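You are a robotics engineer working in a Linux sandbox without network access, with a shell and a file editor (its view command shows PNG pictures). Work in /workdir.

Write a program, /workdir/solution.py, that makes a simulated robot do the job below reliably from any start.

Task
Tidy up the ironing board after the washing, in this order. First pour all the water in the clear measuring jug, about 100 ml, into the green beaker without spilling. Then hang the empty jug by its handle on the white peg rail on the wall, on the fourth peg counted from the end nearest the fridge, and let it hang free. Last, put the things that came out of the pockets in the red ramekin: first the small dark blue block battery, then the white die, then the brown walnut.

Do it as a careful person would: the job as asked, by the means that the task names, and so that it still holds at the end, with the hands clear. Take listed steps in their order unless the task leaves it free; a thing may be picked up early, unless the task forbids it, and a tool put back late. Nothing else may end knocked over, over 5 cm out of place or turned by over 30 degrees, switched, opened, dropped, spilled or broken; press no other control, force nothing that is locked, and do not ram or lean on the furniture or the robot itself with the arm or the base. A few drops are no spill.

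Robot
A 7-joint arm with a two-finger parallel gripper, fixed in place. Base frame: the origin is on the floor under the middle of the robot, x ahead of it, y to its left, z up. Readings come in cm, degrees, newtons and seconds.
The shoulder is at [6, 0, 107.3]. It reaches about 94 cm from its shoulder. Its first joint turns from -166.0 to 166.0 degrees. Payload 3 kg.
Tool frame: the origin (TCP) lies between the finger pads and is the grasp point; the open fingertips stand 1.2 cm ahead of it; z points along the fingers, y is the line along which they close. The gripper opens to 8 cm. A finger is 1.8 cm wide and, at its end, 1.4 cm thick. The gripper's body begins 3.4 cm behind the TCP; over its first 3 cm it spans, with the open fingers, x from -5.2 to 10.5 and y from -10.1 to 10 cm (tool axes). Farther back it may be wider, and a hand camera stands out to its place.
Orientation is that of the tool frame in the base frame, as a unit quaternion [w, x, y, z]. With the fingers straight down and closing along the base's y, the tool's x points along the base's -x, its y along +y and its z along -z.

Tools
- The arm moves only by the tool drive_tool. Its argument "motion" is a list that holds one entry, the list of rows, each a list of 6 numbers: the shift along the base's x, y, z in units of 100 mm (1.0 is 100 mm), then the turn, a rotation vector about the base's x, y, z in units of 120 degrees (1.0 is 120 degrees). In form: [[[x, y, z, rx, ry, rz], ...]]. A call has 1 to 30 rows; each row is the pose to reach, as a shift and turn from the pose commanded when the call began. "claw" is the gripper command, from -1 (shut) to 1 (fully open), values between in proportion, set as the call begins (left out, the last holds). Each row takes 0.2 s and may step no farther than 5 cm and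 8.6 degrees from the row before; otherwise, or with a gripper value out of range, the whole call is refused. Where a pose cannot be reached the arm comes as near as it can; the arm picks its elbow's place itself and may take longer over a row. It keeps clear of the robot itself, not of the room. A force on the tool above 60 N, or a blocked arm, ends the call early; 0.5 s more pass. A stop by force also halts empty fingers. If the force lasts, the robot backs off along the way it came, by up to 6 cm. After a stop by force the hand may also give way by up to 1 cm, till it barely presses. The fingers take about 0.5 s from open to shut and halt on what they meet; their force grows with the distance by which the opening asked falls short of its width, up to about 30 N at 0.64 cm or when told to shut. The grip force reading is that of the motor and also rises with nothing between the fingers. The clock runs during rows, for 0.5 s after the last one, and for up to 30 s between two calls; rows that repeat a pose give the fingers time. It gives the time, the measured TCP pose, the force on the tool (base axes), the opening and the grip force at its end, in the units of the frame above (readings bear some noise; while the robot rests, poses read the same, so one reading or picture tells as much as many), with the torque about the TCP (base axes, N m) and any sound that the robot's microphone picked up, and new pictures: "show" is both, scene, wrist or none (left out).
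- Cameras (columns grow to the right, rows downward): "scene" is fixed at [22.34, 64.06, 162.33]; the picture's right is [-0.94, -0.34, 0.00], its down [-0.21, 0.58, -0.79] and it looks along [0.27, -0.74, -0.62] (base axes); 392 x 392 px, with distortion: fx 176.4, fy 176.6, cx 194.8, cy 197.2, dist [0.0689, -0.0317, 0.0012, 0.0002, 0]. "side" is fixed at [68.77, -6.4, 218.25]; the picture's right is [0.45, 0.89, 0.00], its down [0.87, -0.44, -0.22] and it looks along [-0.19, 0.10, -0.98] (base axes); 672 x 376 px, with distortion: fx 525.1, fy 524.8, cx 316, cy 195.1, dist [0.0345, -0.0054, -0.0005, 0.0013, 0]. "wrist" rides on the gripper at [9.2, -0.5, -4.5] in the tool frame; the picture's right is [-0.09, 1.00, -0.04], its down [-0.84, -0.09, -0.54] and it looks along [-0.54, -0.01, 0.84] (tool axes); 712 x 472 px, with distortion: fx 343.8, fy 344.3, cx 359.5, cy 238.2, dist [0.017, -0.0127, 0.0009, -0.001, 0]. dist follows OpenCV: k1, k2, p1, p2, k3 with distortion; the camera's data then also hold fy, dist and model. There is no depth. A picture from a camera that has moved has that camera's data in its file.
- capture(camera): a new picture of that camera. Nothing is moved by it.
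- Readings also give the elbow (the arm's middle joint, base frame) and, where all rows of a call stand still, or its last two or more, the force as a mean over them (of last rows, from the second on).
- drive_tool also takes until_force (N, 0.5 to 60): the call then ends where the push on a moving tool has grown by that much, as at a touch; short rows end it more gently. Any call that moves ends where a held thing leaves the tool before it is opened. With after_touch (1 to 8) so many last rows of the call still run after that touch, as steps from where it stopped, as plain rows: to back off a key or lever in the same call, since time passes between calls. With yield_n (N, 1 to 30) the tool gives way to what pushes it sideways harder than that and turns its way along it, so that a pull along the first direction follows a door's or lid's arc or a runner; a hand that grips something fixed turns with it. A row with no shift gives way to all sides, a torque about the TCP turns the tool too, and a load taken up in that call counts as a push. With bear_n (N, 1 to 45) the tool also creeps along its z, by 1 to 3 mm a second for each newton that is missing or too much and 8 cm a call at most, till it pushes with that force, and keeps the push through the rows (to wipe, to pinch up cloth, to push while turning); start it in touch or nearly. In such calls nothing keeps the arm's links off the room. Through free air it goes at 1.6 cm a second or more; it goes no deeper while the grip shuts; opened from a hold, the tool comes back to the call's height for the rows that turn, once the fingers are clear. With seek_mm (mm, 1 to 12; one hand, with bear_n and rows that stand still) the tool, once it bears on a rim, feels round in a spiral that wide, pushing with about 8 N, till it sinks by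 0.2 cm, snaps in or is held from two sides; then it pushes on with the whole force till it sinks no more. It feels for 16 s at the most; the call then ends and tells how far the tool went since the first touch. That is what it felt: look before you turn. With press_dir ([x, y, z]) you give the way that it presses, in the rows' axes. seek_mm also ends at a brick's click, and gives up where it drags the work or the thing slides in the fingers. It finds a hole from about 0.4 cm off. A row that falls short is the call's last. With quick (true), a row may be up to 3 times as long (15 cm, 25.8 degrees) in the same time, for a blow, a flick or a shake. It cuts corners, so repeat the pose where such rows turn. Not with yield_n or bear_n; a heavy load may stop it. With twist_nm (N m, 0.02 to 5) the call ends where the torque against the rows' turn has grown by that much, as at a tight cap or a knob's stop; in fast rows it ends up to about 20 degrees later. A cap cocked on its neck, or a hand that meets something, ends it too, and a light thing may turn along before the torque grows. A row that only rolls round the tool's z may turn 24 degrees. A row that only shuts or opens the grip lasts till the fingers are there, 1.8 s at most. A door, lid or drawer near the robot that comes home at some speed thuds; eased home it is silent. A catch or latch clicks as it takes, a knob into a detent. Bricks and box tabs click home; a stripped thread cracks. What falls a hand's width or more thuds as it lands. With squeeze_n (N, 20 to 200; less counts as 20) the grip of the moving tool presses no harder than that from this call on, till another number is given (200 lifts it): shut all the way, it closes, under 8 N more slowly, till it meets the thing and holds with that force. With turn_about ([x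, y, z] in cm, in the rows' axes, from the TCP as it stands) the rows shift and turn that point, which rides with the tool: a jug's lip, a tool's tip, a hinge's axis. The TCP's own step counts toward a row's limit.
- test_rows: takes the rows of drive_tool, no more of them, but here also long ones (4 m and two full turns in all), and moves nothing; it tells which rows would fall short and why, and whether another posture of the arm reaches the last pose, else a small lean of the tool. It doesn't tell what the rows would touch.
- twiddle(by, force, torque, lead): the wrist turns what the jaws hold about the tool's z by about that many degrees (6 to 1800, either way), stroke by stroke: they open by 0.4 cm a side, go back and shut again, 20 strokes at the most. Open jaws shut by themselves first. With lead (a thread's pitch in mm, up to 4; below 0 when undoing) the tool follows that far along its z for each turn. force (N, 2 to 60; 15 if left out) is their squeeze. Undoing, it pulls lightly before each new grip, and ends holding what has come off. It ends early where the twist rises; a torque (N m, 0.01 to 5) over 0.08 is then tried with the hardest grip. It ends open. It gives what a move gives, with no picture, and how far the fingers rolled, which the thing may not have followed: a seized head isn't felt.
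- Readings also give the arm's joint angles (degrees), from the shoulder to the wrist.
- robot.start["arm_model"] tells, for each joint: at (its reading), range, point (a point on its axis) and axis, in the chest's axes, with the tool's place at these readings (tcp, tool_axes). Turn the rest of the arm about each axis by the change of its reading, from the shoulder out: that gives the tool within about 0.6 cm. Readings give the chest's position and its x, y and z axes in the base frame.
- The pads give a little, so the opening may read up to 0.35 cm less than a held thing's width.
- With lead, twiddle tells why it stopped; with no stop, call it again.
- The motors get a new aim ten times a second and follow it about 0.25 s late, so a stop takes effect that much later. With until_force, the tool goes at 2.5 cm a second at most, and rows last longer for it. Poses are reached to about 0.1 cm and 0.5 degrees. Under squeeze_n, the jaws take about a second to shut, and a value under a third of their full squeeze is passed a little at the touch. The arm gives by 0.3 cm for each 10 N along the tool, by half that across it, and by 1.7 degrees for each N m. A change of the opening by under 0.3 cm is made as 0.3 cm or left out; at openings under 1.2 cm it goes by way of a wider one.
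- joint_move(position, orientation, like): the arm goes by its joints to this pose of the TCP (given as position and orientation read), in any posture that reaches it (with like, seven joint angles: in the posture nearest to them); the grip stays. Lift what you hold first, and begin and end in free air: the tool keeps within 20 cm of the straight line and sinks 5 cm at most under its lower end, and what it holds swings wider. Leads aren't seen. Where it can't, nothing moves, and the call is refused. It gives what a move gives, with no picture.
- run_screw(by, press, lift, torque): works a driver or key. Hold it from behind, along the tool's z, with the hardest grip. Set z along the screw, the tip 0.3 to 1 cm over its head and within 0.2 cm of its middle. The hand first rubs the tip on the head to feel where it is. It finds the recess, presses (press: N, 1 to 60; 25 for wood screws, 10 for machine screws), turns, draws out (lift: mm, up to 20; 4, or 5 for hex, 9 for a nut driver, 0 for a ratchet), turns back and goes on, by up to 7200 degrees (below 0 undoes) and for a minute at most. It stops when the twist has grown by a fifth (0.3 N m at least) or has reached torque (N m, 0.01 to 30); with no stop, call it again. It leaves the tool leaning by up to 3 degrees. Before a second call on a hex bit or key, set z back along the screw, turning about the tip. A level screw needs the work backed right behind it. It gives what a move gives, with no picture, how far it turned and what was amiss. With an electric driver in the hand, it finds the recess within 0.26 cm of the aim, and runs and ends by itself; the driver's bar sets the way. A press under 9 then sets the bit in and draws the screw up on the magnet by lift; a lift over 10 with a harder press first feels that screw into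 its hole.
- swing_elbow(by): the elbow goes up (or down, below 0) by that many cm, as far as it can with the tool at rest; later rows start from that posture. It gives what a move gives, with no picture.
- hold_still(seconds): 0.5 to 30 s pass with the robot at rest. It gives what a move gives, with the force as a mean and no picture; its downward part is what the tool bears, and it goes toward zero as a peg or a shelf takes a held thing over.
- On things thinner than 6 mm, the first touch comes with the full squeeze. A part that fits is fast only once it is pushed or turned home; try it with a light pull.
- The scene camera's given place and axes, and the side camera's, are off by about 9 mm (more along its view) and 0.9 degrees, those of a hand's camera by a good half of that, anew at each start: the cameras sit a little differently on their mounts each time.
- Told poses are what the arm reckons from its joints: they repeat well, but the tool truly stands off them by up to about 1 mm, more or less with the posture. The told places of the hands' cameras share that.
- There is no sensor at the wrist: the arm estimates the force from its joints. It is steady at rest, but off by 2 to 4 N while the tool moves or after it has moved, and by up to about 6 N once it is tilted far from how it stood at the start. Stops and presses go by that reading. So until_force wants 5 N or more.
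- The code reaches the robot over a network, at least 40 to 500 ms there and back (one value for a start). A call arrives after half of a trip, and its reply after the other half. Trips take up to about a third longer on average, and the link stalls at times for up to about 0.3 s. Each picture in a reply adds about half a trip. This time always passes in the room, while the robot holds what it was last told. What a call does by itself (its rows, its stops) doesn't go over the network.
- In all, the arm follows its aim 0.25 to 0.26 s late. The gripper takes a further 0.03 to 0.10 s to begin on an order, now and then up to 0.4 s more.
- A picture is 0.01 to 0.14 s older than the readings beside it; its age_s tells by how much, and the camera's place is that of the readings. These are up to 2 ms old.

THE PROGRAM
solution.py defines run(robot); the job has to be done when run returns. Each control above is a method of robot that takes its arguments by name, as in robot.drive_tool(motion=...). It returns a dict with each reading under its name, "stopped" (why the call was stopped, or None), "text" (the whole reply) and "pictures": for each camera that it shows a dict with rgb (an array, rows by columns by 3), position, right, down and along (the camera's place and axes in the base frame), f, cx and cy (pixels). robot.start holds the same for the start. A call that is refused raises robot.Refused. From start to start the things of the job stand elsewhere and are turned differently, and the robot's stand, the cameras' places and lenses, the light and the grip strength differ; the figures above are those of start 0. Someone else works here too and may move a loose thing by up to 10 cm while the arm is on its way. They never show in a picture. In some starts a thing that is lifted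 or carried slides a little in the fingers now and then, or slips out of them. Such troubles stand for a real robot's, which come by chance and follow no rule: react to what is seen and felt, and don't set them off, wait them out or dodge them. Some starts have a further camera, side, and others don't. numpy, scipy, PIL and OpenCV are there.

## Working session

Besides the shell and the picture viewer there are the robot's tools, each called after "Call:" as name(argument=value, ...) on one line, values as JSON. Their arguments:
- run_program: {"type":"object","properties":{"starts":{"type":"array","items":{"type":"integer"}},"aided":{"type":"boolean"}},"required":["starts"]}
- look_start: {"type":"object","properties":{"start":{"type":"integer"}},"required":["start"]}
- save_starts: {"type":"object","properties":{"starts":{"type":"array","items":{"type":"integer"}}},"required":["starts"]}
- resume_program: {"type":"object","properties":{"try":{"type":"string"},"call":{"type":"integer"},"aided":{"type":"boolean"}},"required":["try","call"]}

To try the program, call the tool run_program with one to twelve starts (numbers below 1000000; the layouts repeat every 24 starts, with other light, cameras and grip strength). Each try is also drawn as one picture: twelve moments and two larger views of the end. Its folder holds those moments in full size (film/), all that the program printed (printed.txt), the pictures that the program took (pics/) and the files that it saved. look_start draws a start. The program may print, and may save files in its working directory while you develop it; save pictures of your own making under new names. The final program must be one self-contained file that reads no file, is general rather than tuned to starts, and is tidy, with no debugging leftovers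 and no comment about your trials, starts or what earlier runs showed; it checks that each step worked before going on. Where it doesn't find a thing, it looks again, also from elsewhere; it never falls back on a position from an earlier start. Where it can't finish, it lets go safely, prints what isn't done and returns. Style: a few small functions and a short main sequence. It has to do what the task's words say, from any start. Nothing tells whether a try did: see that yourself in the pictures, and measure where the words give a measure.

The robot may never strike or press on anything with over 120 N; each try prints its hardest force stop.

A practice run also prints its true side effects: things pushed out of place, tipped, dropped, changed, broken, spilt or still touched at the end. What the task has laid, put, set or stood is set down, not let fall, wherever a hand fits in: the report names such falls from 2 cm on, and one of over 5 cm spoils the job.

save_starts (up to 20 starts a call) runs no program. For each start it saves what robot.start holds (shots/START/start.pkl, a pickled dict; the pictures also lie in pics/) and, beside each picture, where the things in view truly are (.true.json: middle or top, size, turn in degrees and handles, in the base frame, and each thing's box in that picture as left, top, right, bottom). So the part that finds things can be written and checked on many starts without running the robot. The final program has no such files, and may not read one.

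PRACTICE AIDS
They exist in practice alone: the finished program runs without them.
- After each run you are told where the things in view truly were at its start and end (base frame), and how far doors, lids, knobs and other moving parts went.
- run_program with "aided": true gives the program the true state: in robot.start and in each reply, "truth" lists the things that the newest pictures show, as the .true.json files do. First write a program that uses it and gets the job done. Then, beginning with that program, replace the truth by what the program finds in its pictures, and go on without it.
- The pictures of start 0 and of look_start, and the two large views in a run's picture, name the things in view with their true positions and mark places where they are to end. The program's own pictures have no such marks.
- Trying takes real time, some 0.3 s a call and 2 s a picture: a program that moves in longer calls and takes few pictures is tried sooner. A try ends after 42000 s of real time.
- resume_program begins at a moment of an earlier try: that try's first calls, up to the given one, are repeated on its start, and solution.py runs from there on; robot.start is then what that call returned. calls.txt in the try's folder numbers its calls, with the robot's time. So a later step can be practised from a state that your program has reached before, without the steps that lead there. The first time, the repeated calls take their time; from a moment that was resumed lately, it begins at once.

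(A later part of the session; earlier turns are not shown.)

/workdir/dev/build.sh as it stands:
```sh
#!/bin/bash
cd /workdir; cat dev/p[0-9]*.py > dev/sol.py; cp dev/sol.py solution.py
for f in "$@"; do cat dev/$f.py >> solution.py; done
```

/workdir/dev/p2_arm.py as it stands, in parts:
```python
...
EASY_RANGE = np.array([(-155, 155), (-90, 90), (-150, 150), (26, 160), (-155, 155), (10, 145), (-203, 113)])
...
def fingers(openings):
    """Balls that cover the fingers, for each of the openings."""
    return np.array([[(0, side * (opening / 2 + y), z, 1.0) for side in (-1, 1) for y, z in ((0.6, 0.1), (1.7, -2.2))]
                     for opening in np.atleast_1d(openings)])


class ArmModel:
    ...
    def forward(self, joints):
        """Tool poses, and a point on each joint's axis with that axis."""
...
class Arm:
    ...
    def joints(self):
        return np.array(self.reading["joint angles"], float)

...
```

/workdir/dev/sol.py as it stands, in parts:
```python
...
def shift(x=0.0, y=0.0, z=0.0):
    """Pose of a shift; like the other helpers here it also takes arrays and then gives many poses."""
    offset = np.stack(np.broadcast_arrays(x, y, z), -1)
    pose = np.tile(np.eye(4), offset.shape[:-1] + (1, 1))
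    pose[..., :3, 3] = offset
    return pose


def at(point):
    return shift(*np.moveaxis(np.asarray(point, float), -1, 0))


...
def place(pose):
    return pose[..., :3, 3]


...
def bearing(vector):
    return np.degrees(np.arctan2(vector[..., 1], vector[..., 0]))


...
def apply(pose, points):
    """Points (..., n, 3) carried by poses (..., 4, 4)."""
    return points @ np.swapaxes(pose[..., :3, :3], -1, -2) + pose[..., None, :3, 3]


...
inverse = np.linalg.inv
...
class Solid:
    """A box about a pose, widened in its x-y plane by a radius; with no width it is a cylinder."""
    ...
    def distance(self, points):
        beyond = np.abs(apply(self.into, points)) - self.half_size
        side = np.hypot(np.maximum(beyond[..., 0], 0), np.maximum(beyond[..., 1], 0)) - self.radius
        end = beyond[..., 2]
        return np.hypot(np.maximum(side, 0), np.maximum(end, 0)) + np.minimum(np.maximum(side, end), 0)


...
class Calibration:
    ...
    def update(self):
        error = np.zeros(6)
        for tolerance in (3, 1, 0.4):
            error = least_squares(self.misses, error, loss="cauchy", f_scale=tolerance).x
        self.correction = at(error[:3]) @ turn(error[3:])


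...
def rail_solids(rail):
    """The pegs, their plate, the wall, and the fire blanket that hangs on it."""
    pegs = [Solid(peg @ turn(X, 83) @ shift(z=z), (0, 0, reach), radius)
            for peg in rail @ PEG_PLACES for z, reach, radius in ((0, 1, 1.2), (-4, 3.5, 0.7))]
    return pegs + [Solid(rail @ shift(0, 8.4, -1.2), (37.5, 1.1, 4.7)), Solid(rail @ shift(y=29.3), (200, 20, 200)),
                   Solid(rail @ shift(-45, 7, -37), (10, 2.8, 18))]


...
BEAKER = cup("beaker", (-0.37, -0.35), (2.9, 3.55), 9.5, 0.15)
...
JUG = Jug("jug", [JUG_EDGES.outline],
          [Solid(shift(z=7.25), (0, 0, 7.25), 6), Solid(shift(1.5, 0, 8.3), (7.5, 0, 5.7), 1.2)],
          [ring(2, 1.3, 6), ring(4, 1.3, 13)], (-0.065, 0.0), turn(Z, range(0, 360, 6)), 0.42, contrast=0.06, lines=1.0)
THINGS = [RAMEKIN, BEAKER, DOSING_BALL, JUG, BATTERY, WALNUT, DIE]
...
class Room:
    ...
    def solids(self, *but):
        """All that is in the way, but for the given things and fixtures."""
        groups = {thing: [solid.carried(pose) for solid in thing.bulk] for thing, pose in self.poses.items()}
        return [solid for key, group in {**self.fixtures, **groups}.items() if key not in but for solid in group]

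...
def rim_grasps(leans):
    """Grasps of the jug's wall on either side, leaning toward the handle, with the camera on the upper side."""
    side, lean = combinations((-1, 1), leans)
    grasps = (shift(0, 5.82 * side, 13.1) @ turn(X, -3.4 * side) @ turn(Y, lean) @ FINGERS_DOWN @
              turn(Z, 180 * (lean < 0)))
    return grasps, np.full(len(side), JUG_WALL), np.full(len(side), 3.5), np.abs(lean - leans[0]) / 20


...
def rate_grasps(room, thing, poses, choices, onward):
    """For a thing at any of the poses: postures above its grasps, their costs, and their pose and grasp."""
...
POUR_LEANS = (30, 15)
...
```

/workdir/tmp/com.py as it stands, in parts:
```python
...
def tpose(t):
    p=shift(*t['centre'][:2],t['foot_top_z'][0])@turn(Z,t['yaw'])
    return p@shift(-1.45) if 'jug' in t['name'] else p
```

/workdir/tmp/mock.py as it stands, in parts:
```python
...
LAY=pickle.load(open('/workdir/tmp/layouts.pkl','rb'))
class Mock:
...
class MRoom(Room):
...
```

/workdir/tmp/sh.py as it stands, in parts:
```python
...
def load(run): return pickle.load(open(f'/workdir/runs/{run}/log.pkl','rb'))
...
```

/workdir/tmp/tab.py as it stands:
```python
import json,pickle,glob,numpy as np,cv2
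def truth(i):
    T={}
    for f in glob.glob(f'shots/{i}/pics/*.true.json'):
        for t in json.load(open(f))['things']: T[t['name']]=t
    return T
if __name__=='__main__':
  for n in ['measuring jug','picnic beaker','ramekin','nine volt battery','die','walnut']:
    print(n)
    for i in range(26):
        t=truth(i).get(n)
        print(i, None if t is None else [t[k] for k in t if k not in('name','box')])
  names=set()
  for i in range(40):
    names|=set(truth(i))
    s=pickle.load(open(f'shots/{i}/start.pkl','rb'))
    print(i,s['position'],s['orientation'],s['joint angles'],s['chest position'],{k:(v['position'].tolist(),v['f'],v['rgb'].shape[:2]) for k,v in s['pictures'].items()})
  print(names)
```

```bash
cd /workdir && cat dev/p5_room.py dev/p6_hands.py
```

```text
# ---------------------------------------------------------------- looking

class Room:
    """The arm, and what its camera has found out about the workplace."""

    def __init__(self, robot):
        self.arm, self.calibration = Arm(robot), Calibration()
        self.board = self.rail = self.held = self.grasp = self.held_width = None
        self.poses, self.close_views, self.put_away, self.rail_views = {}, {}, [], []
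        self.fixtures = {name: [Solid(at(picture["position"]), (0, 0, 4), 6)]
                         for name, picture in robot.start["pictures"].items() if name != "wrist"}

    def solids(self, *but):
        """All that is in the way, but for the given things and fixtures."""
        groups = {thing: [solid.carried(pose) for solid in thing.bulk] for thing, pose in self.poses.items()}
        return [solid for key, group in {**self.fixtures, **groups}.items() if key not in but for solid in group]

    def free_spots(self, thing, margin=0.3):
        """Poses on the board, a centimetre apart, where no other thing stands."""
        spots = self.board @ at(CLOTH)
        for solid in self.solids(thing, "board"):
            spots = spots[solid.distance(place(spots) + Z) > margin]
        return spots

    def snap(self):
        picture = self.arm.robot.capture(camera="wrist")["pictures"]["wrist"]
        view = View(picture, self.arm.pose, self.arm.opening, self.calibration)
        if len(self.calibration.views) < 16 and not self.held:
            self.calibration.add(view)
        if self.board is not None:
            view.balance(self.board)
            self.notice_changes(view)
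        return view

    def look(self, target, distance, heading, pitch, roll=None):
        """View a point from about this distance, along this heading, and pitched up from straight down."""
        arm, solids = self.arm, self.solids()
        stretch, swerve, nod, rolls = combinations((1, 1.25), span(30, 15), span(30, 15), np.arange(0, 360, 45))
        cameras = (at(target) @ turn(Z, heading) @ turn(Y, nod - pitch) @ turn(X, swerve) @
                   shift(z=stretch * distance) @ FINGERS_DOWN @ turn(Z, 90 + rolls))
        wishes = 8 * (stretch - 1) + (swerve ** 2 + nod ** 2) / 200
        wishes = wishes if roll is None else wishes + 4 * (1 - np.cos(np.radians(rolls - roll)))
        index, joints = arm.model.postures(cameras @ inverse(arm.mount))
        costs = wishes[index] + arm.model.strain(joints, solids, fingers(arm.opening))
        arm.travel(joints, costs + length(joints - arm.joints) / 200, solids, "a viewpoint")
        return self.snap()

    def sees(self, thing, view):
        """The score of a thing in one view, where it is known to be."""
        return thing.score([view], at(np.stack(combinations(span(0.2, 0.1), span(0.2, 0.1), 0), -1)) @
                           self.poses[thing]).max()

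    def notice_changes(self, view):
        """Follow the things that this view shows to have been moved."""
        for thing, pose in list(self.poses.items()):
            in_sight = np.isfinite(sample(view.log, view.project(pose[None], thing.skin)[0])).mean() > 0.6
            if in_sight and thing not in [self.held, *self.put_away] and self.sees(thing, view) < thing.least:
                found, score = self.search_near(thing, [view])
                if score > thing.least + 0.08 and score > self.sees(thing, view) + 0.15:
                    self.poses[thing] = found
                    self.close_views.pop(thing, None)

    def search_near(self, thing, views):
        spots = self.free_spots(thing)
        return thing.search(views, spots[np.argsort(length(place(spots) - place(self.poses[thing])))[:450]])

    def still_there(self, thing):
        """Whether a fresh picture shows a thing where the close views did."""
        if self.sees(thing, self.snap()) < 0.6 * thing.least:
            self.close_views.pop(thing, None)
        return thing in self.close_views

    def find_board(self):
        shoulder, views = self.arm.model.shoulder, []
        for headings in ((5, 45, 85), (65, 25, -25)):
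            views += [self.look(shoulder + place(turn(Z, h) @ shift(55, 0, -20)), 66, h, 28, 0) for h in headings]
            board, score = fit_board(views, shoulder)
            if score > 0.35:
                self.board = board
                self.fixtures["wall"] = [Solid(board @ shift(y=42), (200, 20, 200)),
                                         Solid(board @ shift(0, 21, 55), (200, 8, 10))]
                self.fixtures["board"] = [Solid(board @ shift(12), (62, 19, 17))]
                return
        raise Trouble("the ironing board is not to be seen")

    def find_things(self):
        """Look over the whole board, for its exact height and for all that stands on it."""
        heading = bearing(self.board[:3, 1])
        views = [self.look(place(self.board @ shift(x)), 48, heading + swing, 15, roll)
                 for x, swing, roll in ((-18, 0, 0), (-8, 90, 0), (16, -90, 0), (24, 0, 180))]
        self.board = level(views, BOARD.fit(self.calibration.views[:3] + views, self.board,
                                            (1, 1, 1, 0, 0, 1, 0.01), (3, 3, 1.5))[0])
        self.fixtures["board"] = [Solid(self.board @ shift(12, 0, -3), (62, 19, 3))]
        self.poses, self.close_views = {thing: self.poses[thing] for thing in self.put_away}, {}
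        for thing in THINGS:
            if thing not in self.put_away:
                pose, score = thing.search(views, self.free_spots(thing))
                if score > 0.8 * thing.least:
                    self.poses[thing] = pose

    def find_rail(self):
        heading = bearing(self.board[:3, 1])
        for pitch in (70, 55):
            views = [self.look(place(self.board @ shift(x, 22, 55)), 50, heading, pitch, 0) for x in (25, 0)]
            peg = place(fit_rail(views, self.board)[0] @ PEG_PLACES[PEG_NUMBER - 1])
            self.rail_views += views + [self.look(peg, 27, heading + swing, pitch) for swing in (-35, 35)]
            self.rail = fit_rail(self.rail_views, self.board)[0]
            if PEG.score(self.rail_views, self.rail @ PEG_PLACES).min() > 0.27:
                self.fixtures["wall"] = rail_solids(self.rail)
                return
        raise Trouble("the peg rail is not to be seen")

    def locate(self, thing):
        """A thing's exact pose, from close views; if it is not where it was, the board is searched again."""
        for attempt in range(4):
            if thing in self.close_views:
                break
            if attempt == 2 or thing not in self.poses:
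                self.find_things()
            if thing in self.poses:
                middle = place(self.poses[thing] @ thing.middle)
                heading = bearing(middle - self.arm.model.shoulder) + 25 * attempt
                sides = ((32, -60, 35), (32, 60, 35), (32, 0, 0)) if thing is JUG else ((25, -60, 25), (25, 60, 25))
                views = [self.look(middle, distance, heading + swing, pitch) for distance, swing, pitch in sides]
                pose, score = self.search_near(thing, views)
                if score > thing.least and thing.score(views[-1:], pose[None])[0] > 0.7 * thing.least:
                    self.poses[thing], self.close_views[thing] = pose, views
        if thing not in self.close_views:
            raise Trouble(f"the {thing.name} is not to be seen")
        return self.poses[thing]


# ---------------------------------------------------------------- taking, carrying and setting down
# A grasp is the tool's pose in a thing's frame. A way is a list of poses of the carried thing; "ways" are
# many of them side by side, as a list of pose arrays.

HOVER = shift(z=-7)
JUG_WALL = 0.45


def hull(thing):
    """Balls (x, y, z, radius) on the outside of a thing."""
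    if thing is JUG:
        points = np.vstack([ring(5, 0.3, 9), JUG_RIM[::4], JUG_HANDLE, [(9.6, 0, 7)]])
        return np.vstack([np.c_[points, np.full(len(points), 0.4)], (0, 0, 5.3, 5.4), (0, 0, 9, 5.6)])
    body, sides = thing.bulk[0], np.delete(np.stack(combinations(*[(-1, 0, 1)] * 3), -1), 13, 0)
    points = sides / length(sides)[:, None] if body.radius else sides
    return np.c_[apply(body.pose, points * (body.half_size + body.radius * (X + Y))), np.full(26, 0.2)]


def rim_grasps(leans):
    """Grasps of the jug's wall on either side, leaning toward the handle, with the camera on the upper side."""
    side, lean = combinations((-1, 1), leans)
    grasps = (shift(0, 5.82 * side, 13.1) @ turn(X, -3.4 * side) @ turn(Y, lean) @ FINGERS_DOWN @
              turn(Z, 180 * (lean < 0)))
    return grasps, np.full(len(side), JUG_WALL), np.full(len(side), 3.5), np.abs(lean - leans[0]) / 20


def pinches(thing, pose):
    """Grasps of a small thing from above: with its widths there, the play around it, and their costs."""
    points = apply(attitude(pose), hull(thing)[:, :3] - place(thing.middle))
    level_axis = pose[:3, np.argmin(np.abs(pose[2, :2]))]
    yaw, lean, sideways, along, play = combinations(np.arange(0, 360, 30 if thing is WALNUT else 90), span(36, 12),
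                                                    span(12, 12), span(0.9 * (thing is BATTERY), 0.9), (1.0, 2.2))
    headings = turn(Z, bearing(level_axis) + yaw)
    widths, height = np.ptp(points @ headings[:, :3, 1].T, axis=0), np.ptp(points[:, 2])
    tips = 0.7 if thing is WALNUT else max(0.6, height - 1.4)
    tools = (at(place(pose @ thing.middle)) @ headings @ shift(along, 0, tips + 0.8 - height / 2) @
             turn(Y, lean) @ turn(X, sideways) @ shift(z=0.4 + np.abs(sideways) / 40) @ FINGERS_DOWN)
    costs = np.abs(lean) / 30 + np.abs(sideways) / 10 + np.abs(along) + 1 / play + (widths - widths.min())
    return inverse(pose) @ tools, widths, play, costs


def rate_grasps(room, thing, poses, choices, onward):
    """For a thing at any of the poses: postures above its grasps, their costs, and their pose and grasp."""
    model, (grasps, widths, plays, costs) = room.arm.model, choices
    pose, grasp = combinations(np.arange(len(poses)), np.arange(len(grasps)))
    tools = poses[pose] @ grasps[grasp]
    index, above = model.postures(tools @ HOVER)
    pose, grasp = pose[index], grasp[index]
    costs = costs[grasp] + model.strain(above, room.solids(thing), fingers(8)) / 4
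    costs, down = model.trace(costs, above, [tools[index]], room.solids(thing), fingers((widths + plays)[grasp]))
    live = np.isfinite(costs)
    if onward and live.any():
        costs[live] += rate_ways(room, thing, down[live], grasps[grasp[live]], *onward(room)).min(1).clip(max=50)
    return above, costs, pose, grasp


def rise(tools, goals):
    """The tool poses, straight up or down at the goals' height."""
    return at((place(goals) - place(tools)) * Z) @ tools


def rate_ways(room, thing, joints, grasps, ways, endings, costs, but=()):
    """Costs (grasps, ways) of carrying a thing. On `endings` it may touch, and the hand may touch what is in `but`."""
    model = room.arm.model
    grasp, way = combinations(np.arange(len(grasps)), np.arange(len(costs)))
    ways, endings = ([poses[way] @ grasps[grasp] for poses in part] for part in (ways, endings))
    tip, load = fingers(np.full(len(way), 3.0)), np.tile(hull(thing), (len(way), 1, 1))
    load[..., :3] = apply(inverse(grasps)[grasp], load[..., :3])
    costs, joints = model.trace(costs[way], joints[grasp], [rise(model.forward(joints)[0][grasp], ways[0]), *ways],
                                room.solids(thing), np.concatenate([tip, load], 1))
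    return model.trace(costs, joints, endings, room.solids(thing, *but), tip)[0].reshape(len(grasps), -1)


def choose_way(room, what, ways, endings, *more):
    """The best of the ways for the held thing, and its ending."""
    best = cheapest(rate_ways(room, room.held, room.arm.joints[None], room.grasp[None], ways, endings, *more)[0], what)
    return [poses[best] for poses in ways], [poses[best] for poses in endings]


def take(room, thing, onward=None, leans=None):
    """Grasp a thing so that it can go on to the ways that `onward` gives, and lift it a little."""
    arm = room.arm
    for _ in range(4):
        pose = room.locate(thing)
        grasps, widths, plays, _ = choices = rim_grasps(leans) if thing is JUG else pinches(thing, pose)
        above, costs, _, grasp = rate_grasps(room, thing, pose[None], choices, onward)
        best = grasp[arm.travel(above, costs + length(above - arm.joints) / 600, room.solids(), f"the {thing.name}")]
        arm.grip(widths[best] + plays[best])
        if room.still_there(thing):
            break
    else:
        raise Trouble(f"the {thing.name} is not where it was seen")
    room.close_views.pop(thing)
    arm.go(pose @ grasps[best], step=1, until_force=10)
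    arm.grip(0)
    if abs(arm.opening - widths[best]) > 0.25 + widths[best] / 5:
        raise Trouble(f"the fingers missed the {thing.name}")
    room.held, room.grasp, room.held_width = thing, grasps[best], arm.opening
    arm.go(shift(z=2.5) @ arm.pose, step=0.7)
    check_grip(room)


def holding(room):
    return room.held and room.arm.opening > 0.5 * room.held_width


def check_grip(room):
    """Look up: follow what was moved, and see how the held thing sits in the fingers now."""
    if not holding(room):
        raise Trouble(f"the {room.held.name} slipped out of the fingers")
    view = room.snap()
    if room.held is JUG:
        x, z, spin = combinations(span(0.9, 0.3), span(0.9, 0.3), span(16, 2))
        pose, _ = JUG_EDGES.fit([view.from_hand()], shift(x, 0, z) @ turn(Y, spin) @ inverse(room.grasp),
                                (0.15, 0.03, 0.15, 1, 1, 1, 0), (3, 3, 1.5), pivot=shift())
        room.grasp = inverse(pose)


def carry(room, way, **pace):
    """Carry the held thing up to the height at which a way begins, and along it."""
    tools = [pose @ room.grasp for pose in way]
    room.arm.go(rise(room.arm.pose, tools[0]), *tools, **{"step": 2, "step_degrees": 4, **pace})


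def lower(room, pose):
    """Ease the held thing down to a pose, or till it touches just short of it."""
    room.arm.drive(pose @ room.grasp, step=0.5, until_force=7)
    if not holding(room) or length(place(room.arm.pose) - place(pose @ room.grasp)) > 1.2:
        raise Trouble(f"the {room.held.name} did not get down to its place")


def let_go(room, play):
    room.poses[room.held], room.held = room.arm.pose @ inverse(room.grasp), None
    room.arm.grip(room.held_width + play)


def set_down(room, onward=None, leans=None):
    """Stand the held thing on a free spot; the jug so that it can go on from there to the ways of `onward`."""
    thing, reach = room.held, 8 if room.held is JUG else 6
    spots = room.free_spots(thing, reach)
    spots = spots[inset(place(inverse(room.board) @ spots)) > reach]
    yaw, spot, height = combinations(np.arange(0, 360, 30), np.linspace(0, len(spots) - 1, 40).astype(int), (4, 13))
    poses = at(place(spots[spot]) + (room.poses[thing][2, 3] - room.board[2, 3]) * Z)
    poses = poses @ turn(Z, yaw) @ attitude(room.poses[thing])
    ways = [shift(z=height) @ poses, shift(z=3) @ poses]
    costs = rate_ways(room, thing, room.arm.joints[None], room.grasp[None], ways, [poses], height / 20)[0]
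    few = (np.argsort(costs.reshape(12, -1))[:, :6] + np.arange(12)[:, None] * len(costs) // 12).ravel()
    if onward:
        _, more, pose, _ = rate_grasps(room, thing, poses[few], rim_grasps(leans), onward)
        few, costs = few[pose], costs[few[pose]] + more
    best = few[cheapest(costs if onward else costs[few], f"set the {thing.name} down")]
    carry(room, [poses[best] for poses in ways])
    check_grip(room)
    lower(room, shift(z=-0.2) @ poses[best])
    let_go(room, 3)
    room.poses[thing] = poses[best]
    room.arm.go(room.arm.pose @ HOVER, step=1.5)
    room.arm.grip(8)
```

```bash
cd /workdir && cat dev/p7_job.py; cat tmp/mock.py tmp/par.sh tmp/com.py dev/collect.py
```

```text
# ---------------------------------------------------------------- pouring

JUG_LIP = np.array([-7.2, 0, 14.5])
POUR_LEANS = (30, 15)
HANG_LEANS = (-30,)


def pouring_ways(room):
    """Ways to tip the jug over the beaker: from any side, coming in low or high."""
    heading, height = combinations(np.arange(0, 360, 15), (9, 17.5))
    mouth = at(place(room.poses[BEAKER] @ BEAKER.middle @ BEAKER.middle)) @ turn(Z, heading)
    poses = [mouth @ shift(back, 0, above) @ turn(Y, -tilt) @ at(-JUG_LIP) for tilt, back, above in
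             ((0, 6, height), (30, 3.5, 3 + height / 3), (60, 0.8, 2.4), (75, 0.6, 1.4), (100, 0.4, 1.4))]
    return poses[:3], poses[3:], height / 20


def pour(room):
    room.locate(BEAKER)
    take(room, JUG, pouring_ways, POUR_LEANS)
    way, tipping = approach(room, BEAKER, pouring_ways)
    room.arm.go(*[pose @ room.grasp for pose in way[-1:] + tipping], step=0.3, step_degrees=0.6)
    room.arm.rest(3)
    room.arm.go(*[pose @ room.grasp for pose in way[::-1]], step=2, step_degrees=4)
    set_down(room, hanging_ways, HANG_LEANS)
    pose = room.locate(JUG)
    if JUG.colouring(room.close_views[JUG], pose[None])[0] > 0.5:
        raise Trouble("there is still water in the jug")


def approach(room, vessel, ways):
    """Carry the held thing along the best way to a vessel, and anew if that is no longer there."""
    for _ in range(4):
        seen = room.poses[vessel]
        way, ending = choose_way(room, f"the {vessel.name}", *ways(room))
        carry(room, way)
        check_grip(room)
        if room.poses[vessel] is seen:
            return way, ending
        room.arm.go(*[pose @ room.grasp for pose in way[::-1]], step=2, step_degrees=4)
    raise Trouble(f"the {vessel.name} is not where it was seen")


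# ---------------------------------------------------------------- hanging

HANDLE_GAP = np.array([7.25, 0, 10.2])
HANDLE_CROOK = np.array([8.0, 0, 11.6])


def hanging_ways(room):
    """Ways to pass the handle over the peg's knob and rest it on the peg, and for the hand to leave.

    The jug is tipped as it will hang, with its mouth to either side and turned a little from the wall.
    """
    side, tilt, outward = combinations((-1, 1), (55, 61), (10, 16))
    tipped = turn(Z, 90 + side * (90 - outward)) @ turn(Y, -tilt)
    peg = room.rail @ PEG_PLACES[PEG_NUMBER - 1]
    before, near, through, seated = (
        peg @ shift(0, depth, PEG_SLOPE * depth) @ tipped @ at(-point)
        for depth, point in ((-11, HANDLE_GAP), (-4, HANDLE_GAP), (2, HANDLE_GAP), (2, HANDLE_CROOK)))
    below = peg @ shift(0, -15, -24) @ tipped @ turn(Y, tilt) @ at(-HANDLE_GAP)
    drawn = seated @ at(place(turn(Y, HANG_LEANS[0]) @ shift(z=5)))
    return [below, before], [near, through, seated, drawn, at(-10 * peg[:3, 1]) @ drawn], np.zeros(len(side))


def hang(room):
    arm = room.arm
    room.rail, _ = RAIL.fit(room.rail_views, room.rail, (0.2, 0.2, 0.2, 0, 0, 0.3, 0.005), (1, 1))
    take(room, JUG, hanging_ways, HANG_LEANS)
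    way, (near, through, seated, *leaving) = choose_way(room, "the peg", *hanging_ways(room))
    carry(room, way + [near])
    for _ in range(3):
        check_grip(room)
        arm.go(near @ room.grasp, step=0.5, step_degrees=2)
        if arm.drive(through @ room.grasp, step=0.4, until_force=9):
            break
        arm.go(near @ room.grasp, step=1)
    else:
        arm.go(*[pose @ room.grasp for pose in way[::-1]], step=2, step_degrees=4)
        raise Trouble("the handle does not go over the peg")
    lower(room, seated)
    let_go(room, 2.5)
    arm.go(*[pose @ room.grasp for pose in leaving], step=1)
    arm.grip(8)
    room.put_away.append(JUG)
    heading, middle = bearing(room.rail[:3, 1]), place(seated @ JUG.middle)
    views = [room.look(middle, 32, heading + swing, 70) for swing in (-25, 25)]


# ---------------------------------------------------------------- filling the ramekin

RAMEKIN_FLOOR = 0.6
FINGER_BACK = [(0, 1.2), (1.4, 1.2), (1.5, 0), (1.75, -0.5), (2, -1), (2.3, -1.6), (2.6, -2.2), (5, -3.2)]
RELEASE_PLAY = 0.7


def contents(room):
    return [thing for thing in room.put_away if thing is not JUG]


def ground(room, points):
    """Below points: the height of the ramekin or of what is in it, and how wide its floor is free there."""
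    foot = place(room.poses[RAMEKIN])
    radius = length((points - foot)[..., :2])
    height, free = foot[2] + np.interp(radius, (3.25, 3.85), (RAMEKIN_FLOOR, 4.4)), 3.6 - radius
    for thing in contents(room):
        body = thing.bulk[0].carried(room.poses[thing])
        distance = body.distance(points * (X + Y) + place(body.pose) * Z)
        top = 2 * place(body.pose)[2] - foot[2] - RAMEKIN_FLOOR + 0.2
        height, free = np.maximum(height, np.where(distance < 0.1, top, 0)), np.minimum(free, distance)
    return height, free


def stowing_ways(room):
    """Ways to bring the held thing deep into the ramekin, where it leaves the most room for the next."""
    thing, foot = room.held, place(room.poses[RAMEKIN])
    body, was = thing.bulk[0], room.poses[thing] @ thing.middle
    leans = np.vstack([0 * Z, ring(12, 0, 9)[1:], ring(24, 0, 13)[1:]])
    tools = (turn(leans)[:, None] @ turn(Z, np.arange(0, 360, 15)) @ FINGERS_DOWN).reshape(-1, 4, 4)
    spins = attitude(tools @ inverse(room.grasp)) @ inverse(thing.middle)
    hand = [(x, side * ((room.held_width + RELEASE_PLAY) / 2 + y), z)
            for x in (-0.9, 0.9) for side in (-1, 1) for y, z in FINGER_BACK]
    points = apply(spins, np.vstack([hull(thing)[:, :3], apply(room.grasp, np.array(hand))]))
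    spots = np.stack(combinations(span(2.4, 0.3), span(2.4, 0.3), 0), -1)
    spots = foot + spots[length(spots) < 2.45]
    heights = np.stack([(ground(room, spot + points)[0] - points[..., 2]).max(1) for spot in spots], 1)
    falls = heights - RAMEKIN_FLOOR - place(was)[2]
    around = (spots[None] - spots[:, None]).reshape(-1, 3)
    left = np.array([np.minimum(body.carried(spin).distance(around).reshape(len(spots), -1),
                                ground(room, spots)[1]).max(1) for spin in spins])
    costs = 0.7 * falls + 6 * np.maximum(falls - 1.3, 0) - 4 * left * (thing is not POCKET_THINGS[-1])
    spot = costs.argmin(1)
    tilts = np.degrees(np.arccos((spins @ inverse(was))[:, 2, 2].clip(-1, 1)))
    heights, costs = heights[np.arange(len(spot)), spot], costs.min(1) + tilts / (12 if thing is BATTERY else 50)
    poses = at(spots[spot] * (X + Y)) @ shift(z=heights) @ spins
    pose, height = combinations(np.arange(len(poses)), (9, 14, 20))
    ways = [shift(z=foot[2] + z - heights[pose]) @ poses[pose] for z in (height, 8)]
    return ways, [poses[pose]], costs[pose] + height / 20, [RAMEKIN, *contents(room)]


def stow(room, thing):
    room.locate(RAMEKIN)
    take(room, thing)
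    rest = place(room.poses[thing] @ thing.middle)[2] + RAMEKIN_FLOOR
    way, (pose,) = approach(room, RAMEKIN, stowing_ways)
    lower(room, pose)
    let_go(room, RELEASE_PLAY)
    room.poses[thing] = shift(z=rest - place(pose @ thing.middle)[2]) @ pose
    room.put_away.append(thing)
    room.arm.go(way[-1] @ room.grasp, step=1)
    room.arm.grip(8)
    room.snap()


# ---------------------------------------------------------------- the job

POCKET_THINGS = [BATTERY, DIE, WALNUT]


def survey(room):
    room.find_board()
    room.find_things()
    room.find_rail()


def run(robot):
    room = Room(robot)
    survey(room)
    pour(room)
    hang(room)
    for thing in POCKET_THINGS:
        stow(room, thing)
"""kinematic mock: plans only. args: layout[+24*k for randomly moved things]"""
from com import *
import sol
from tab import truth
LAY=pickle.load(open('/workdir/tmp/layouts.pkl','rb'))
class Mock:
    class Refused(Exception): pass
    def __init__(s,i): s.start=start(i); s.arm=Arm(s); s.q=s.arm.joints; s.w=8.; s.t=0; s.width=0
    def read(s):
        p=s.arm.model.forward(s.q[None])[0][0]
        return {'position':place(p),'orientation':np.roll(Rotation.from_matrix(p[:3,:3]).as_quat(),1),'joint angles':s.q,'grip_width':s.w,'stopped':None,'t':s.t,'text':'','force':[0,0,0]}
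    def joint_move(s,position,orientation,like): s.q=np.array(like); s.t+=2; return s.read()
    def hold_still(s,seconds): s.t+=seconds; return s.read()
    def drive_tool(s,motion,claw=None,**k):
        p=s.arm.model.forward(s.q[None])[0][0]; s.t+=.8+.2*len(motion[0])
        for r in np.array(motion[0]): s.q=s.arm.model.solve(s.q[None],(at(place(p)+10*r[:3])@turn(120*r[3:])@attitude(p))[None],3)[0][0]
        if claw is not None:
            s.w=4*claw+4
            if claw==-1:
                th=min(s.true,key=lambda t:length(place(s.true[t]@t.middle)-place(p)))
                s.w=.45 if p[2,3]>s.z+10 else np.ptp(apply(inverse(p)@s.room.poses[th],hull(th)[:,:3])[:,1])-.2
        return s.read()
class MRoom(Room):
    def __init__(s,robot): super().__init__(robot); robot.room=s; s.m=robot
    def snap(s): return None
    def still_there(s,t): return True
    def locate(s,t):
        if t not in s.close_views:
            c=place(s.poses[t]@t.middle); s.look(c,30,bearing(c)+60,25); s.close_views[t]=[]
        return s.poses[t]
def go(n):
    i=n%24; m=Mock(i); b,r=LAY[i]; T={k.split()[-1]:tpose(t) for k,t in truth(i).items()}; T['ball']=b@shift(33,6); m.z=b[2,3]
    room=MRoom(m); room.board,room.rail=b,r; room.fixtures.update(board=[Solid(b@shift(12,0,-3),(62,19,3))],wall=rail_solids(r))
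    m.true=room.poses={t:T[t.name.split()[-1]] for t in THINGS}; rg=np.random.default_rng(n); out=[]
    for t in [t for t in THINGS if n>=24 and rg.random()<.4]:
        for _ in range(99):
            p=shift(*rg.uniform(-8,8,2))@room.poses[t]@turn(Z,rg.uniform(-15,15)); h=apply(p,hull(t)[:,:3]); c=apply(p,ring(t.bulk[0].radius+.01,1))
            if inset(apply(inverse(b),c)).min()>1 and min(s.distance(np.vstack([h,c])).min() for s in room.solids(t,'board'))>1: room.poses[t]=p; break
    def ch(c,w): k=CH(c,w); out.append(f"{w.split()[-1][:4]} {c[k]:.1f}"); return k
    sol.cheapest=ch; tr=room.arm.travel
    def travel(p,c,s,w):
        k=tr(p,c,s,w)
        if 'view' not in w: out.append(f"[{w.split()[-1][:3]} {c[k]:.1f}]")
        return k
    room.arm.travel=travel
    def lg(room,play):
        if room.held is not JUG:
            was=room.poses[room.held]@room.held.middle; p=room.arm.pose@inverse(room.grasp)@room.held.middle
            out.append(f"(r{length((place(p)-place(room.poses[RAMEKIN]))[:2]):.1f} f{p[2,3]-was[2,3]-.6:.1f} t{np.degrees(np.arccos(min(1,(p@inverse(was))[2,2]))):.0f})")
        LG(room,play)
    sol.let_go=lg; t=time.time()
    try:
        pour(room); hang(room)
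        for th in POCKET_THINGS: stow(room,th)
    except Trouble as e: out.append('!! '+str(e))
    print(n,*out,f"{m.t:.0f}s cpu{time.time()-t:.0f}",flush=True)
CH,LG=sol.cheapest,sol.let_go
for f in 'check_grip check_hanging check_stowed check_empty'.split(): setattr(sol,f,lambda *a:None)
JUG.colouring=lambda *a:[0]; RAIL.fit=lambda v,p,*a:(p,1)
if __name__=='__main__':
    for i in map(int,sys.argv[1:]): go(i)
#!/bin/bash
# par.sh script args... : split args over 2 processes
export OMP_NUM_THREADS=1 OPENBLAS_NUM_THREADS=1; s=$1; shift; n=$(( ($#+1)/2 ))
python3 $s "${@:1:$n}" > /tmp/a.txt 2>&1 & python3 $s "${@:$((n+1))}" > /tmp/b.txt 2>&1; wait; cat /tmp/a.txt /tmp/b.txt
import sys,time,json,glob; sys.path[:0]=['/workdir/tmp','/workdir/dev']
from sol import *
from sh import *
np.set_printoptions(precision=2,suppress=True,linewidth=170)
B=pickle.load(open('/workdir/tmp/boards.pkl','rb'))
def tp(r): return at(r['position'])@turn(Rotation.from_quat(np.roll(r["orientation"], -1)).as_rotvec(degrees=True))
def start(i): return pickle.load(open(f'/workdir/shots/{i}/start.pkl','rb'))
def draw(view,items,crop=None,size=None,gain=None,dots=True):
    """items: list of (shape,pose); crop: (point, radius_cm)"""
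    im=view.rgb; o=np.zeros(2); k=1
    if crop is not None:
        c,d=view.project(np.eye(4),np.array([crop[0]])); r=float(view.lens[0,0]*crop[1]/d[0,0]); o=c[0]-r; k=size/(2*r)
        im=cv2.warpAffine(im,np.array([[k,0,-k*o[0]],[0,k,-k*o[1]]],float),(size,size),flags=cv2.INTER_CUBIC)
    g=gain or 125/np.median(im[im>0]) if (im>0).any() else 1
    im=np.ascontiguousarray(np.clip(im*g,0,255).astype(np.uint8))
    for n,(sh,p) in enumerate(items):
        px,_=sh.pixels(view,p[None]); e=sh.edges(view,p[None],1)[0]
        for st,ee in zip(px[0],e):
            if np.isfinite(ee):
                for q in st[::2]: cv2.circle(im,tuple(((q-o)*k*16).astype(int).tolist()),12,[(255,255,0),(255,0,255),(0,255,255)][n%3],-1,cv2.LINE_AA,4)
    return im
def label(im,t): cv2.putText(im,str(t),(3,13),0,.45,(255,255,255),3); cv2.putText(im,str(t),(3,13),0,.45,(0,0,0),1); return im
def views(run,ncal=10):
    import os
    L=load(run); cal=Calibration(); V=[View(l['pic'],tp(l['state']),l['state']['grip_width'],cal) for l in L]
    for v,l in zip(V,L): v.tag=l['tag']; v.truth={k.split()[-1]:t for k,t in l['truth'].items()}; v.state=l['state']
    f=f'/workdir/runs/{run}/cal{ncal}.npy'
    if os.path.exists(f): cal.correction=np.load(f)
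    else:
        for v in V[:ncal]: cal.add(v)
        cal.update(); np.save(f,cal.correction)
    return V
def tpose(t):
    p=shift(*t['centre'][:2],t['foot_top_z'][0])@turn(Z,t['yaw'])
    return p@shift(-1.45) if 'jug' in t['name'] else p
import pickle,time
def run(robot):
    room=Room(robot); arm=room.arm; log=[]; f=open('log.txt','w'); tag=['sweep']; T={t['name']:t for t in robot.start['truth']}
    def snap():
        r=robot.capture(camera='wrist'); T.update({t['name']:t for t in r['truth']})
        log.append(dict(tag=tag[0],cam='wrist',pic=r['pictures']['wrist'],truth=dict(T),state={k:v for k,v in arm.reading.items() if k!='pictures'}))
        print(tag[0],arm.reading['t'],round(time.time()-t0),arm.joints,(place(arm.pose@arm.mount)-r['pictures']['wrist']['position']).round(2),file=f,flush=True)
        return View(r['pictures']['wrist'],arm.pose,arm.opening,room.calibration)
    room.snap=snap; t0=time.time()
    tr=arm.travel
    def travel(g,*a): k=tr(g,*a); print('   travel err',(arm.joints-g[k]).round(),file=f); return k
    arm.travel=travel
    try:
        sh=arm.model.shoulder
        room.fixtures['unknown']=[Solid(at(sh),(200,200,-1))] if 0 else []
        V=[room.look(sh+place(turn(Z,a)@shift(55,0,-20)),66,a,28,0) for a in (5,45,85)]
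        board,s=find_board(V,sh); board=rigid(board); print('board',s,file=f)
        room.fixtures['board']=board_solids(board); h=bearing(board[:3,1])
        room.fixtures['rail']=[Solid(board@shift(1,21,55),(42,8,8))]
        room.fixtures['things']=[Solid(board@shift(5,0,8),(45,20,9))]
        for u,hh,p,r in ((-18,0,15,0),(-8,90,15,0),(16,-90,15,0),(24,0,15,180)):
            tag[0]='survey'; room.look(place(board@shift(u)),48,h+hh,p,r)
        tag[0]='rail'; room.look(place(board@shift(1,20,55)),48,h,70,0)
        for hh in (-35,35): room.look(place(board@shift(-5.3,17,56)),27,h+hh,70)
        room.fixtures['things']=[Solid(at(t['centre']),(0,0,t['size'][2]/2+1),max(t['size'][:2])/2) for n,t in T.items() if max(t['size'])<30]+[Solid(board@shift(35,6,3),(0,0,4),5)]
        for n,t in sorted(T.items(),key=lambda kv:bearing(np.array(kv[1]['centre']))):
            if n.split()[-1] not in 'jug beaker battery ramekin die walnut'.split(): continue
            tag[0]=n; c=np.array(t['centre']); a=bearing(c-sh); big='jug' in n
            for hh,p in ((-60,35),(60,35),(0,0)):
                if big or p: room.look(c,32 if big else 26,a+hh,p)
    except Exception as e:
        import traceback; traceback.print_exc(file=f); print(repr(e)[:200])
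    pickle.dump(log,open('log.pkl','wb'))
```

View /workdir/start0/pics/000_scene.png

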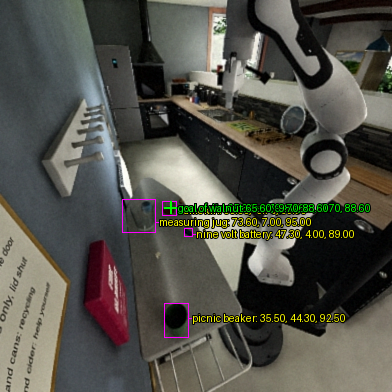

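```bash
cd /workdir && dev/build.sh && python3 -c "
import pickle
L=pickle.load(open('tmp/layouts.pkl','rb')); print(L.keys() if hasattr(L,'keys') else len(L))" && time tmp/par.sh tmp/mock.py $(seq 0 23)
```

```text
dict_keys([0, 1, 2, 3, 4, 5, 6, 7, 8, 9, 10, 11, 12, 13, 14, 15, 16, 17, 18, 19, 20, 21, 22, 23])
0 [jug 51.9] !! there is no clear way to the beaker 20s cpu0
1 !! there is no clear way to a viewpoint 0s cpu4
2 [jug 6.4] beak 3.9 down 7.0 [jug 3.6] peg 3.1 [bat 3.4] rame -4.7 (r0.7 f0.2 t0) [die 3.7] rame -1.6 (r1.5 f1.0 t22) [wal 3.2] rame 8.0 (r0.7 f2.1 t12) 209s cpu17
3 [jug 7.9] beak 6.5 !! there is no clear way to set the jug down 56s cpu5
4 [jug 5.2] beak 3.2 down 5.1 [jug 3.9] peg 3.1 [bat 3.7] rame -4.2 (r1.1 f1.1 t0) [die 2.9] rame -2.4 (r1.2 f0.5 t0) [wal 3.1] rame 7.5 (r0.7 f2.0 t24) 205s cpu18
5 [jug 3.9] beak 2.9 down 4.7 [jug 3.0] peg 2.5 [bat 2.6] rame -5.0 (r0.9 f1.0 t0) [die 3.2] rame -2.6 (r1.3 f0.7 t0) [wal 3.0] rame 7.6 (r1.1 f2.0 t24) 199s cpu19
6 [jug 53.4] !! there is no clear way to the beaker 26s cpu1
7 !! there is no clear way to a viewpoint 0s cpu4
8 [jug 4.4] beak 3.9 down 6.3 [jug 3.9] peg 2.5 [bat 2.7] rame -4.6 (r0.9 f0.9 t3) [die 3.0] rame -1.8 (r1.1 f1.2 t12) [wal 2.8] rame 7.7 (r0.9 f2.0 t24) 212s cpu17
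9 [jug 7.3] beak 3.8 down 6.0 [jug 3.8] peg 2.3 [bat 2.4] rame -2.4 (r1.2 f1.2 t24) [die 3.6] rame 3.1 (r1.5 f1.7 t32) [wal 2.6] rame 10.3 (r0.7 f2.3 t24) 196s cpu13
10 [jug 3.2] beak 2.7 down 5.5 [jug 4.0] peg 2.2 [bat 2.5] rame -4.8 (r0.9 f1.1 t0) [die 3.5] rame -2.0 (r1.2 f0.4 t3) [wal 5.7] rame 10.4 (r0.9 f2.1 t24) 209s cpu17
11 !! there is no clear way to a viewpoint 0s cpu3
12 [jug 3.7] beak 2.8 down 4.7 [jug 3.6] peg 2.2 [bat 2.0] rame -3.8 (r0.9 f0.9 t12) [die 6.2] rame 0.5 (r1.5 f1.3 t30) [wal 3.3] rame 8.1 (r0.4 f2.1 t15) 203s cpu16
13 [jug 7.2] beak 4.2 down 4.5 [jug 3.0] peg 2.4 [bat 3.5] rame -4.6 (r1.5 f1.2 t12) [die 3.8] rame -3.2 (r1.1 f1.1 t3) [wal 3.0] rame 6.1 (r0.4 f1.8 t24) 201s cpu17
14 [jug 52.2] !! there is no clear way to the beaker 22s cpu1
15 !! there is no clear way to a viewpoint 0s cpu4
16 [jug 4.9] beak 3.7 down 5.7 [jug 3.5] peg 2.1 [bat 2.1] rame -3.9 (r0.9 f0.9 t0) [die 3.5] rame -1.0 (r1.3 f1.2 t24) [wal 3.0] rame 9.4 (r0.4 f2.2 t12) 210s cpu16
17 [jug 7.3] beak 6.7 down 8.5 [jug 3.8] peg 3.1 [bat 1.9] rame -3.9 (r0.9 f0.4 t12) [die 7.1] rame -0.3 (r1.5 f1.4 t24) [wal 3.4] rame 8.3 (r1.3 f2.0 t29) 215s cpu18
18 [jug 5.0] beak 3.3 down 8.1 [jug 4.7] peg 2.7 [bat 2.1] rame -4.8 (r0.9 f1.0 t0) [die 3.1] rame -2.4 (r1.1 f1.2 t12) [wal 2.6] rame 7.9 (r0.7 f2.0 t24) 205s cpu17
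19 [jug 5.0] beak 3.2 down 8.3 [jug 4.9] peg 2.8 [bat 3.4] rame -4.1 (r0.9 f1.0 t0) [die 2.9] rame -2.5 (r1.3 f0.7 t0) [wal 3.7] rame 7.9 (r1.1 f2.0 t24) 200s cpu16
20 [jug 5.1] beak 3.2 down 4.6 [jug 2.9] peg 2.5 [bat 2.8] rame -4.5 (r0.9 f1.0 t0) [die 3.8] rame -2.1 (r1.3 f0.7 t0) [wal 2.8] rame 7.3 (r1.3 f2.0 t24) 198s cpu18
21 [jug 50.3] !! there is no clear way to the beaker 17s cpu1
22 [jug 50.5] !! there is no clear way to the beaker 16s cpu1
23 [jug 4.8] beak 4.3 down 7.2 [jug 4.1] peg 2.5 [bat 1.9] rame -3.0 (r0.9 f1.1 t12) [die 3.1] rame -0.8 (r1.5 f1.1 t24) [wal 2.7] rame 8.4 (r0.9 f2.1 t24) 215s cpu14
real	2m20.225s
user	4m14.225s
sys	0m2.834s
```

```bash
cd /workdir && cat > tmp/why.py <<'EOF'
from mock import *
import collections
def setup(n):
    i=n%24; m=Mock(i); b,r=LAY[i]; T={k.split()[-1]:tpose(t) for k,t in truth(i).items()}; T['ball']=b@shift(33,6); m.z=b[2,3]
    room=MRoom(m); room.board,room.rail=b,r; room.fixtures.update(board=[Solid(b@shift(12,0,-3),(62,19,3))],wall=rail_solids(r))
    m.true=room.poses={t:T[t.name.split()[-1]] for t in THINGS}
    return room
def names(room):
    d={}
    for k,g in room.fixtures.items():
        for i,s in enumerate(g): d[tuple(place(s.pose).round(1))]=f"{k}{i}"
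    for t,p in room.poses.items():
        for s in t.bulk: d[tuple(place(p@s.pose).round(1))]=t.name
    for i,s in enumerate(room.arm.model.stand): d[tuple(place(s.pose).round(1))]=f"stand{i}"
    return d
def watch(room):
    M=room.arm.model; C=collections.Counter(); st=M.strain; so=M.solve
    def strain(joints,solids,tip):
        c=st(joints,solids,tip); N=names(room)
        pose, points, axes = M.forward(joints)
        elbow, wrist, bulge = points[:, 3], points[:, 5], 7 * axes[:, 5]
        links = np.stack([wrist, wrist + bulge, wrist + bulge - 12 * axes[:, 4], wrist - 24 * axes[:, 4], elbow], 1)
        centres = np.concatenate([links, apply(pose, M.hand[:, :3]), apply(pose, tip[..., :3])], 1)
        radii = np.r_[7, 7, 6, 8, 11, M.hand[:, 3], tip[0, :, 3]]; S=M.stand+solids
        g=np.array([s.distance(centres) for s in S])-radii
        slack = np.minimum(joints - EASY_RANGE[:, 0], EASY_RANGE[:, 1] - joints)
        for k in np.where(~np.isfinite(c))[0]:
            if slack[k].min()<=0: C[f"J{slack[k].argmin()+1}"]+=1
            else:
                s,b=np.unravel_index(g[:,k].argmin(),g[:,k].shape)
                C[(N.get(tuple(place(S[s].pose).round(1)),'?'),f"link{b}" if b<5 else f"hand{b-5}" if b<5+len(M.hand) else "finger" if b<9+len(M.hand) else "load")]+=1
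        return c
    def solve(j,g,r):
        j,ok=so(j,g,r); C[f'unreached{r}']+=int((~ok).sum()); return j,ok
    M.strain,M.solve=strain,solve
    return C
if __name__=='__main__':
  for n in (1,7,11,15):
    room=setup(n); C=watch(room); room.arm.model.strain(room.arm.joints[None],room.solids(),fingers(8)); print(n,C,room.arm.joints,place(room.arm.pose),{k:place(v[0].pose) for k,v in room.fixtures.items() if k in('scene','side')})
  for n in (0,6,14,21,22,3):
    room=setup(n); C=watch(room); b=inverse(room.board)
    print(n,'sh',place(b@at(room.arm.model.shoulder)),'jug',place(b@room.poses[JUG]),round(bearing((b@room.poses[JUG])[:3,0])),'beaker',place(b@room.poses[BEAKER]),'rail',place(b@room.rail),'cam',place(b@room.fixtures['scene'][0].pose))
    print(rate_grasps(room,JUG,room.poses[JUG][None],rim_grasps(POUR_LEANS),pouring_ways)[1],C.most_common(8))
EOF
cd tmp && python3 why.py
```

```text
Traceback (most recent call last):
  File "/workdir/tmp/why.py", line 39, in <module>
    room=setup(n); C=watch(room); room.arm.model.strain(room.arm.joints[None],room.solids(),fingers(8)); print(n,C,room.arm.joints,place(room.arm.pose),{k:place(v[0].pose) for k,v in room.fixtures.items() if k in('scene','side')})
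  File "/workdir/tmp/why.py", line 6, in setup
    m.true=room.poses={t:T[t.name.split()[-1]] for t in THINGS}
                         ~^^^^^^^^^^^^^^^^^^^^
KeyError: 'ramekin'
```

```bash
cd /workdir && cat tmp/tab.py | head -20; python3 tmp/why.py
```

```text
import json,pickle,glob,numpy as np,cv2
def truth(i):
    T={}
    for f in glob.glob(f'shots/{i}/pics/*.true.json'):
        for t in json.load(open(f))['things']: T[t['name']]=t
    return T
if __name__=='__main__':
  for n in ['measuring jug','picnic beaker','ramekin','nine volt battery','die','walnut']:
    print(n)
    for i in range(26):
        t=truth(i).get(n)
        print(i, None if t is None else [t[k] for k in t if k not in('name','box')])
  names=set()
  for i in range(40):
    names|=set(truth(i))
    s=pickle.load(open(f'shots/{i}/start.pkl','rb'))
    print(i,s['position'],s['orientation'],s['joint angles'],s['chest position'],{k:(v['position'].tolist(),v['f'],v['rgb'].shape[:2]) for k,v in s['pictures'].items()})
  print(names)
1 Counter({('stand2', 'link2'): 1}) [ 61.5 -15.1  15.2  62.7   5.2 131.5  79.6] [  8.84  32.27 150.91] {'scene': array([ 40.12, -48.79, 161.94]), 'side': array([ 24.56,  26.98, 219.12])}
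7 Counter({('stand2', 'link2'): 1}) [ 61.6 -12.4  22.1  58.4   6.4 133.   87.6] [  3.96  33.39 151.26] {'scene': array([ 40.23, -63.77, 146.54]), 'side': array([  9.04,  56.86, 213.46])}
11 Counter({('stand2', 'link2'): 1}) [ 71.6 -12.1   6.2  57.8   1.8 134.2  78.9] [ 11.21  31.64 151.9 ] {'scene': array([ 40.06, -63.85, 162.88]), 'side': array([ 62.97,  31.05, 216.31])}
15 Counter({('stand2', 'link2'): 1}) [ 90.2  -7.5   9.2  52.6   1.7 134.8 100.5] [ -1.08  33.6  151.87] {'scene': array([ 39.97, -48.75, 147.18]), 'side': array([ 47.52,  36.7 , 222.48])}
0 sh [-17.51 -45.45  19.61] jug [21.05  9.09  0.  ] 91 beaker [-32.07   5.75   0.  ] rail [22.25 15.94 55.97] cam [-55.65   8.56  74.63]
[  inf   inf   inf   inf   inf   inf 51.8  51.73 51.91] [(('wall6', 'hand21'), 72), (('beaker', 'load'), 21), (('wall13', 'hand21'), 13), ('J7', 13), (('wall14', 'hand20'), 9), (('wall14', 'hand12'), 6), ('unreached3', 4), ('unreached20', 3)]
6 sh [-13.88 -49.84  19.8 ] jug [-14.53  11.13   0.  ] -162 beaker [-17.03  -5.47   0.  ] rail [20.45 15.47 56.09] cam [  16.37 -101.08   74.94]
[  inf   inf   inf   inf   inf   inf 53.63 53.17   inf 54.   53.57 54.48] [(('stand1', 'link2'), 56), (('beaker', 'load'), 48), (('stand2', 'link3'), 47), ('J7', 21), (('stand1', 'link3'), 15), (('stand1', 'link4'), 14), (('wall14', 'hand21'), 11), ('J1', 10)]
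14 sh [-27.33 -42.42  18.48] jug [-22.17  -5.7    0.  ] -156 beaker [-28.58  12.11   0.  ] rail [15.38 15.95 55.9 ] cam [  5.76 -91.78  59.07]
[  inf 53.18 52.33   inf 52.75 52.02   inf   inf   inf   inf   inf   inf] [('J1', 71), (('stand2', 'link3'), 20), ('J7', 20), (('stand1', 'link2'), 17), (('wall14', 'hand17'), 17), (('wall14', 'hand1'), 12), (('beaker', 'load'), 12), ('J4', 11)]
21 sh [-29.32 -41.15  19.91] jug [ 2.78 -8.38  0.  ] -10 beaker [-24.91  11.97   0.  ] rail [11.3  19.55 55.9 ] cam [  7.38 -88.13  74.93]
[51.42 50.7  50.49 54.66 51.87 51.3  50.25 50.21 50.56 51.21 51.21 51.64] [('J7', 208), (('stand1', 'link4'), 90), (('beaker', 'load'), 54), (('wall12', 'hand21'), 44), (('wall8', 'hand21'), 39), (('wall13', 'hand21'), 33), (('wall13', 'hand13'), 24), ('J4', 16)]
22 sh [ 24.64 -57.34  19.4 ] jug [7.11 4.77 0.  ] -5 beaker [-22.76  -7.21   0.  ] rail [25.16 16.83 55.9 ] cam [-16.35  -7.4   74.37]
[50.86 50.96 51.74 52.   52.12 53.26 50.63 50.41 50.51 51.81 51.36 51.4 ] [('J7', 335), ('unreached3', 167), ('J4', 131), (('stand1', 'link4'), 35), (('wall8', 'hand21'), 15), (('beaker', 'load'), 12), ('unreached20', 0)]
3 sh [-39.38 -33.1   19.79] jug [-2.21 -0.68  0.  ] 76 beaker [-31.56  -3.95   0.  ] rail [10.14 28.07 55.68] cam [ -9.95 -84.68  74.79]
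[50.31 50.21 50.4  51.01 51.03  7.87 50.47 50.66 51.38 52.65 51.76 51.51] [('J4', 279), (('beaker', 'load'), 66), (('stand1', 'link4'), 58), (('stand1', 'link3'), 47), (('stand1', 'link2'), 37), (('stand2', 'link3'), 32), ('J7', 30), (('stand1', 'link1'), 22)]
```

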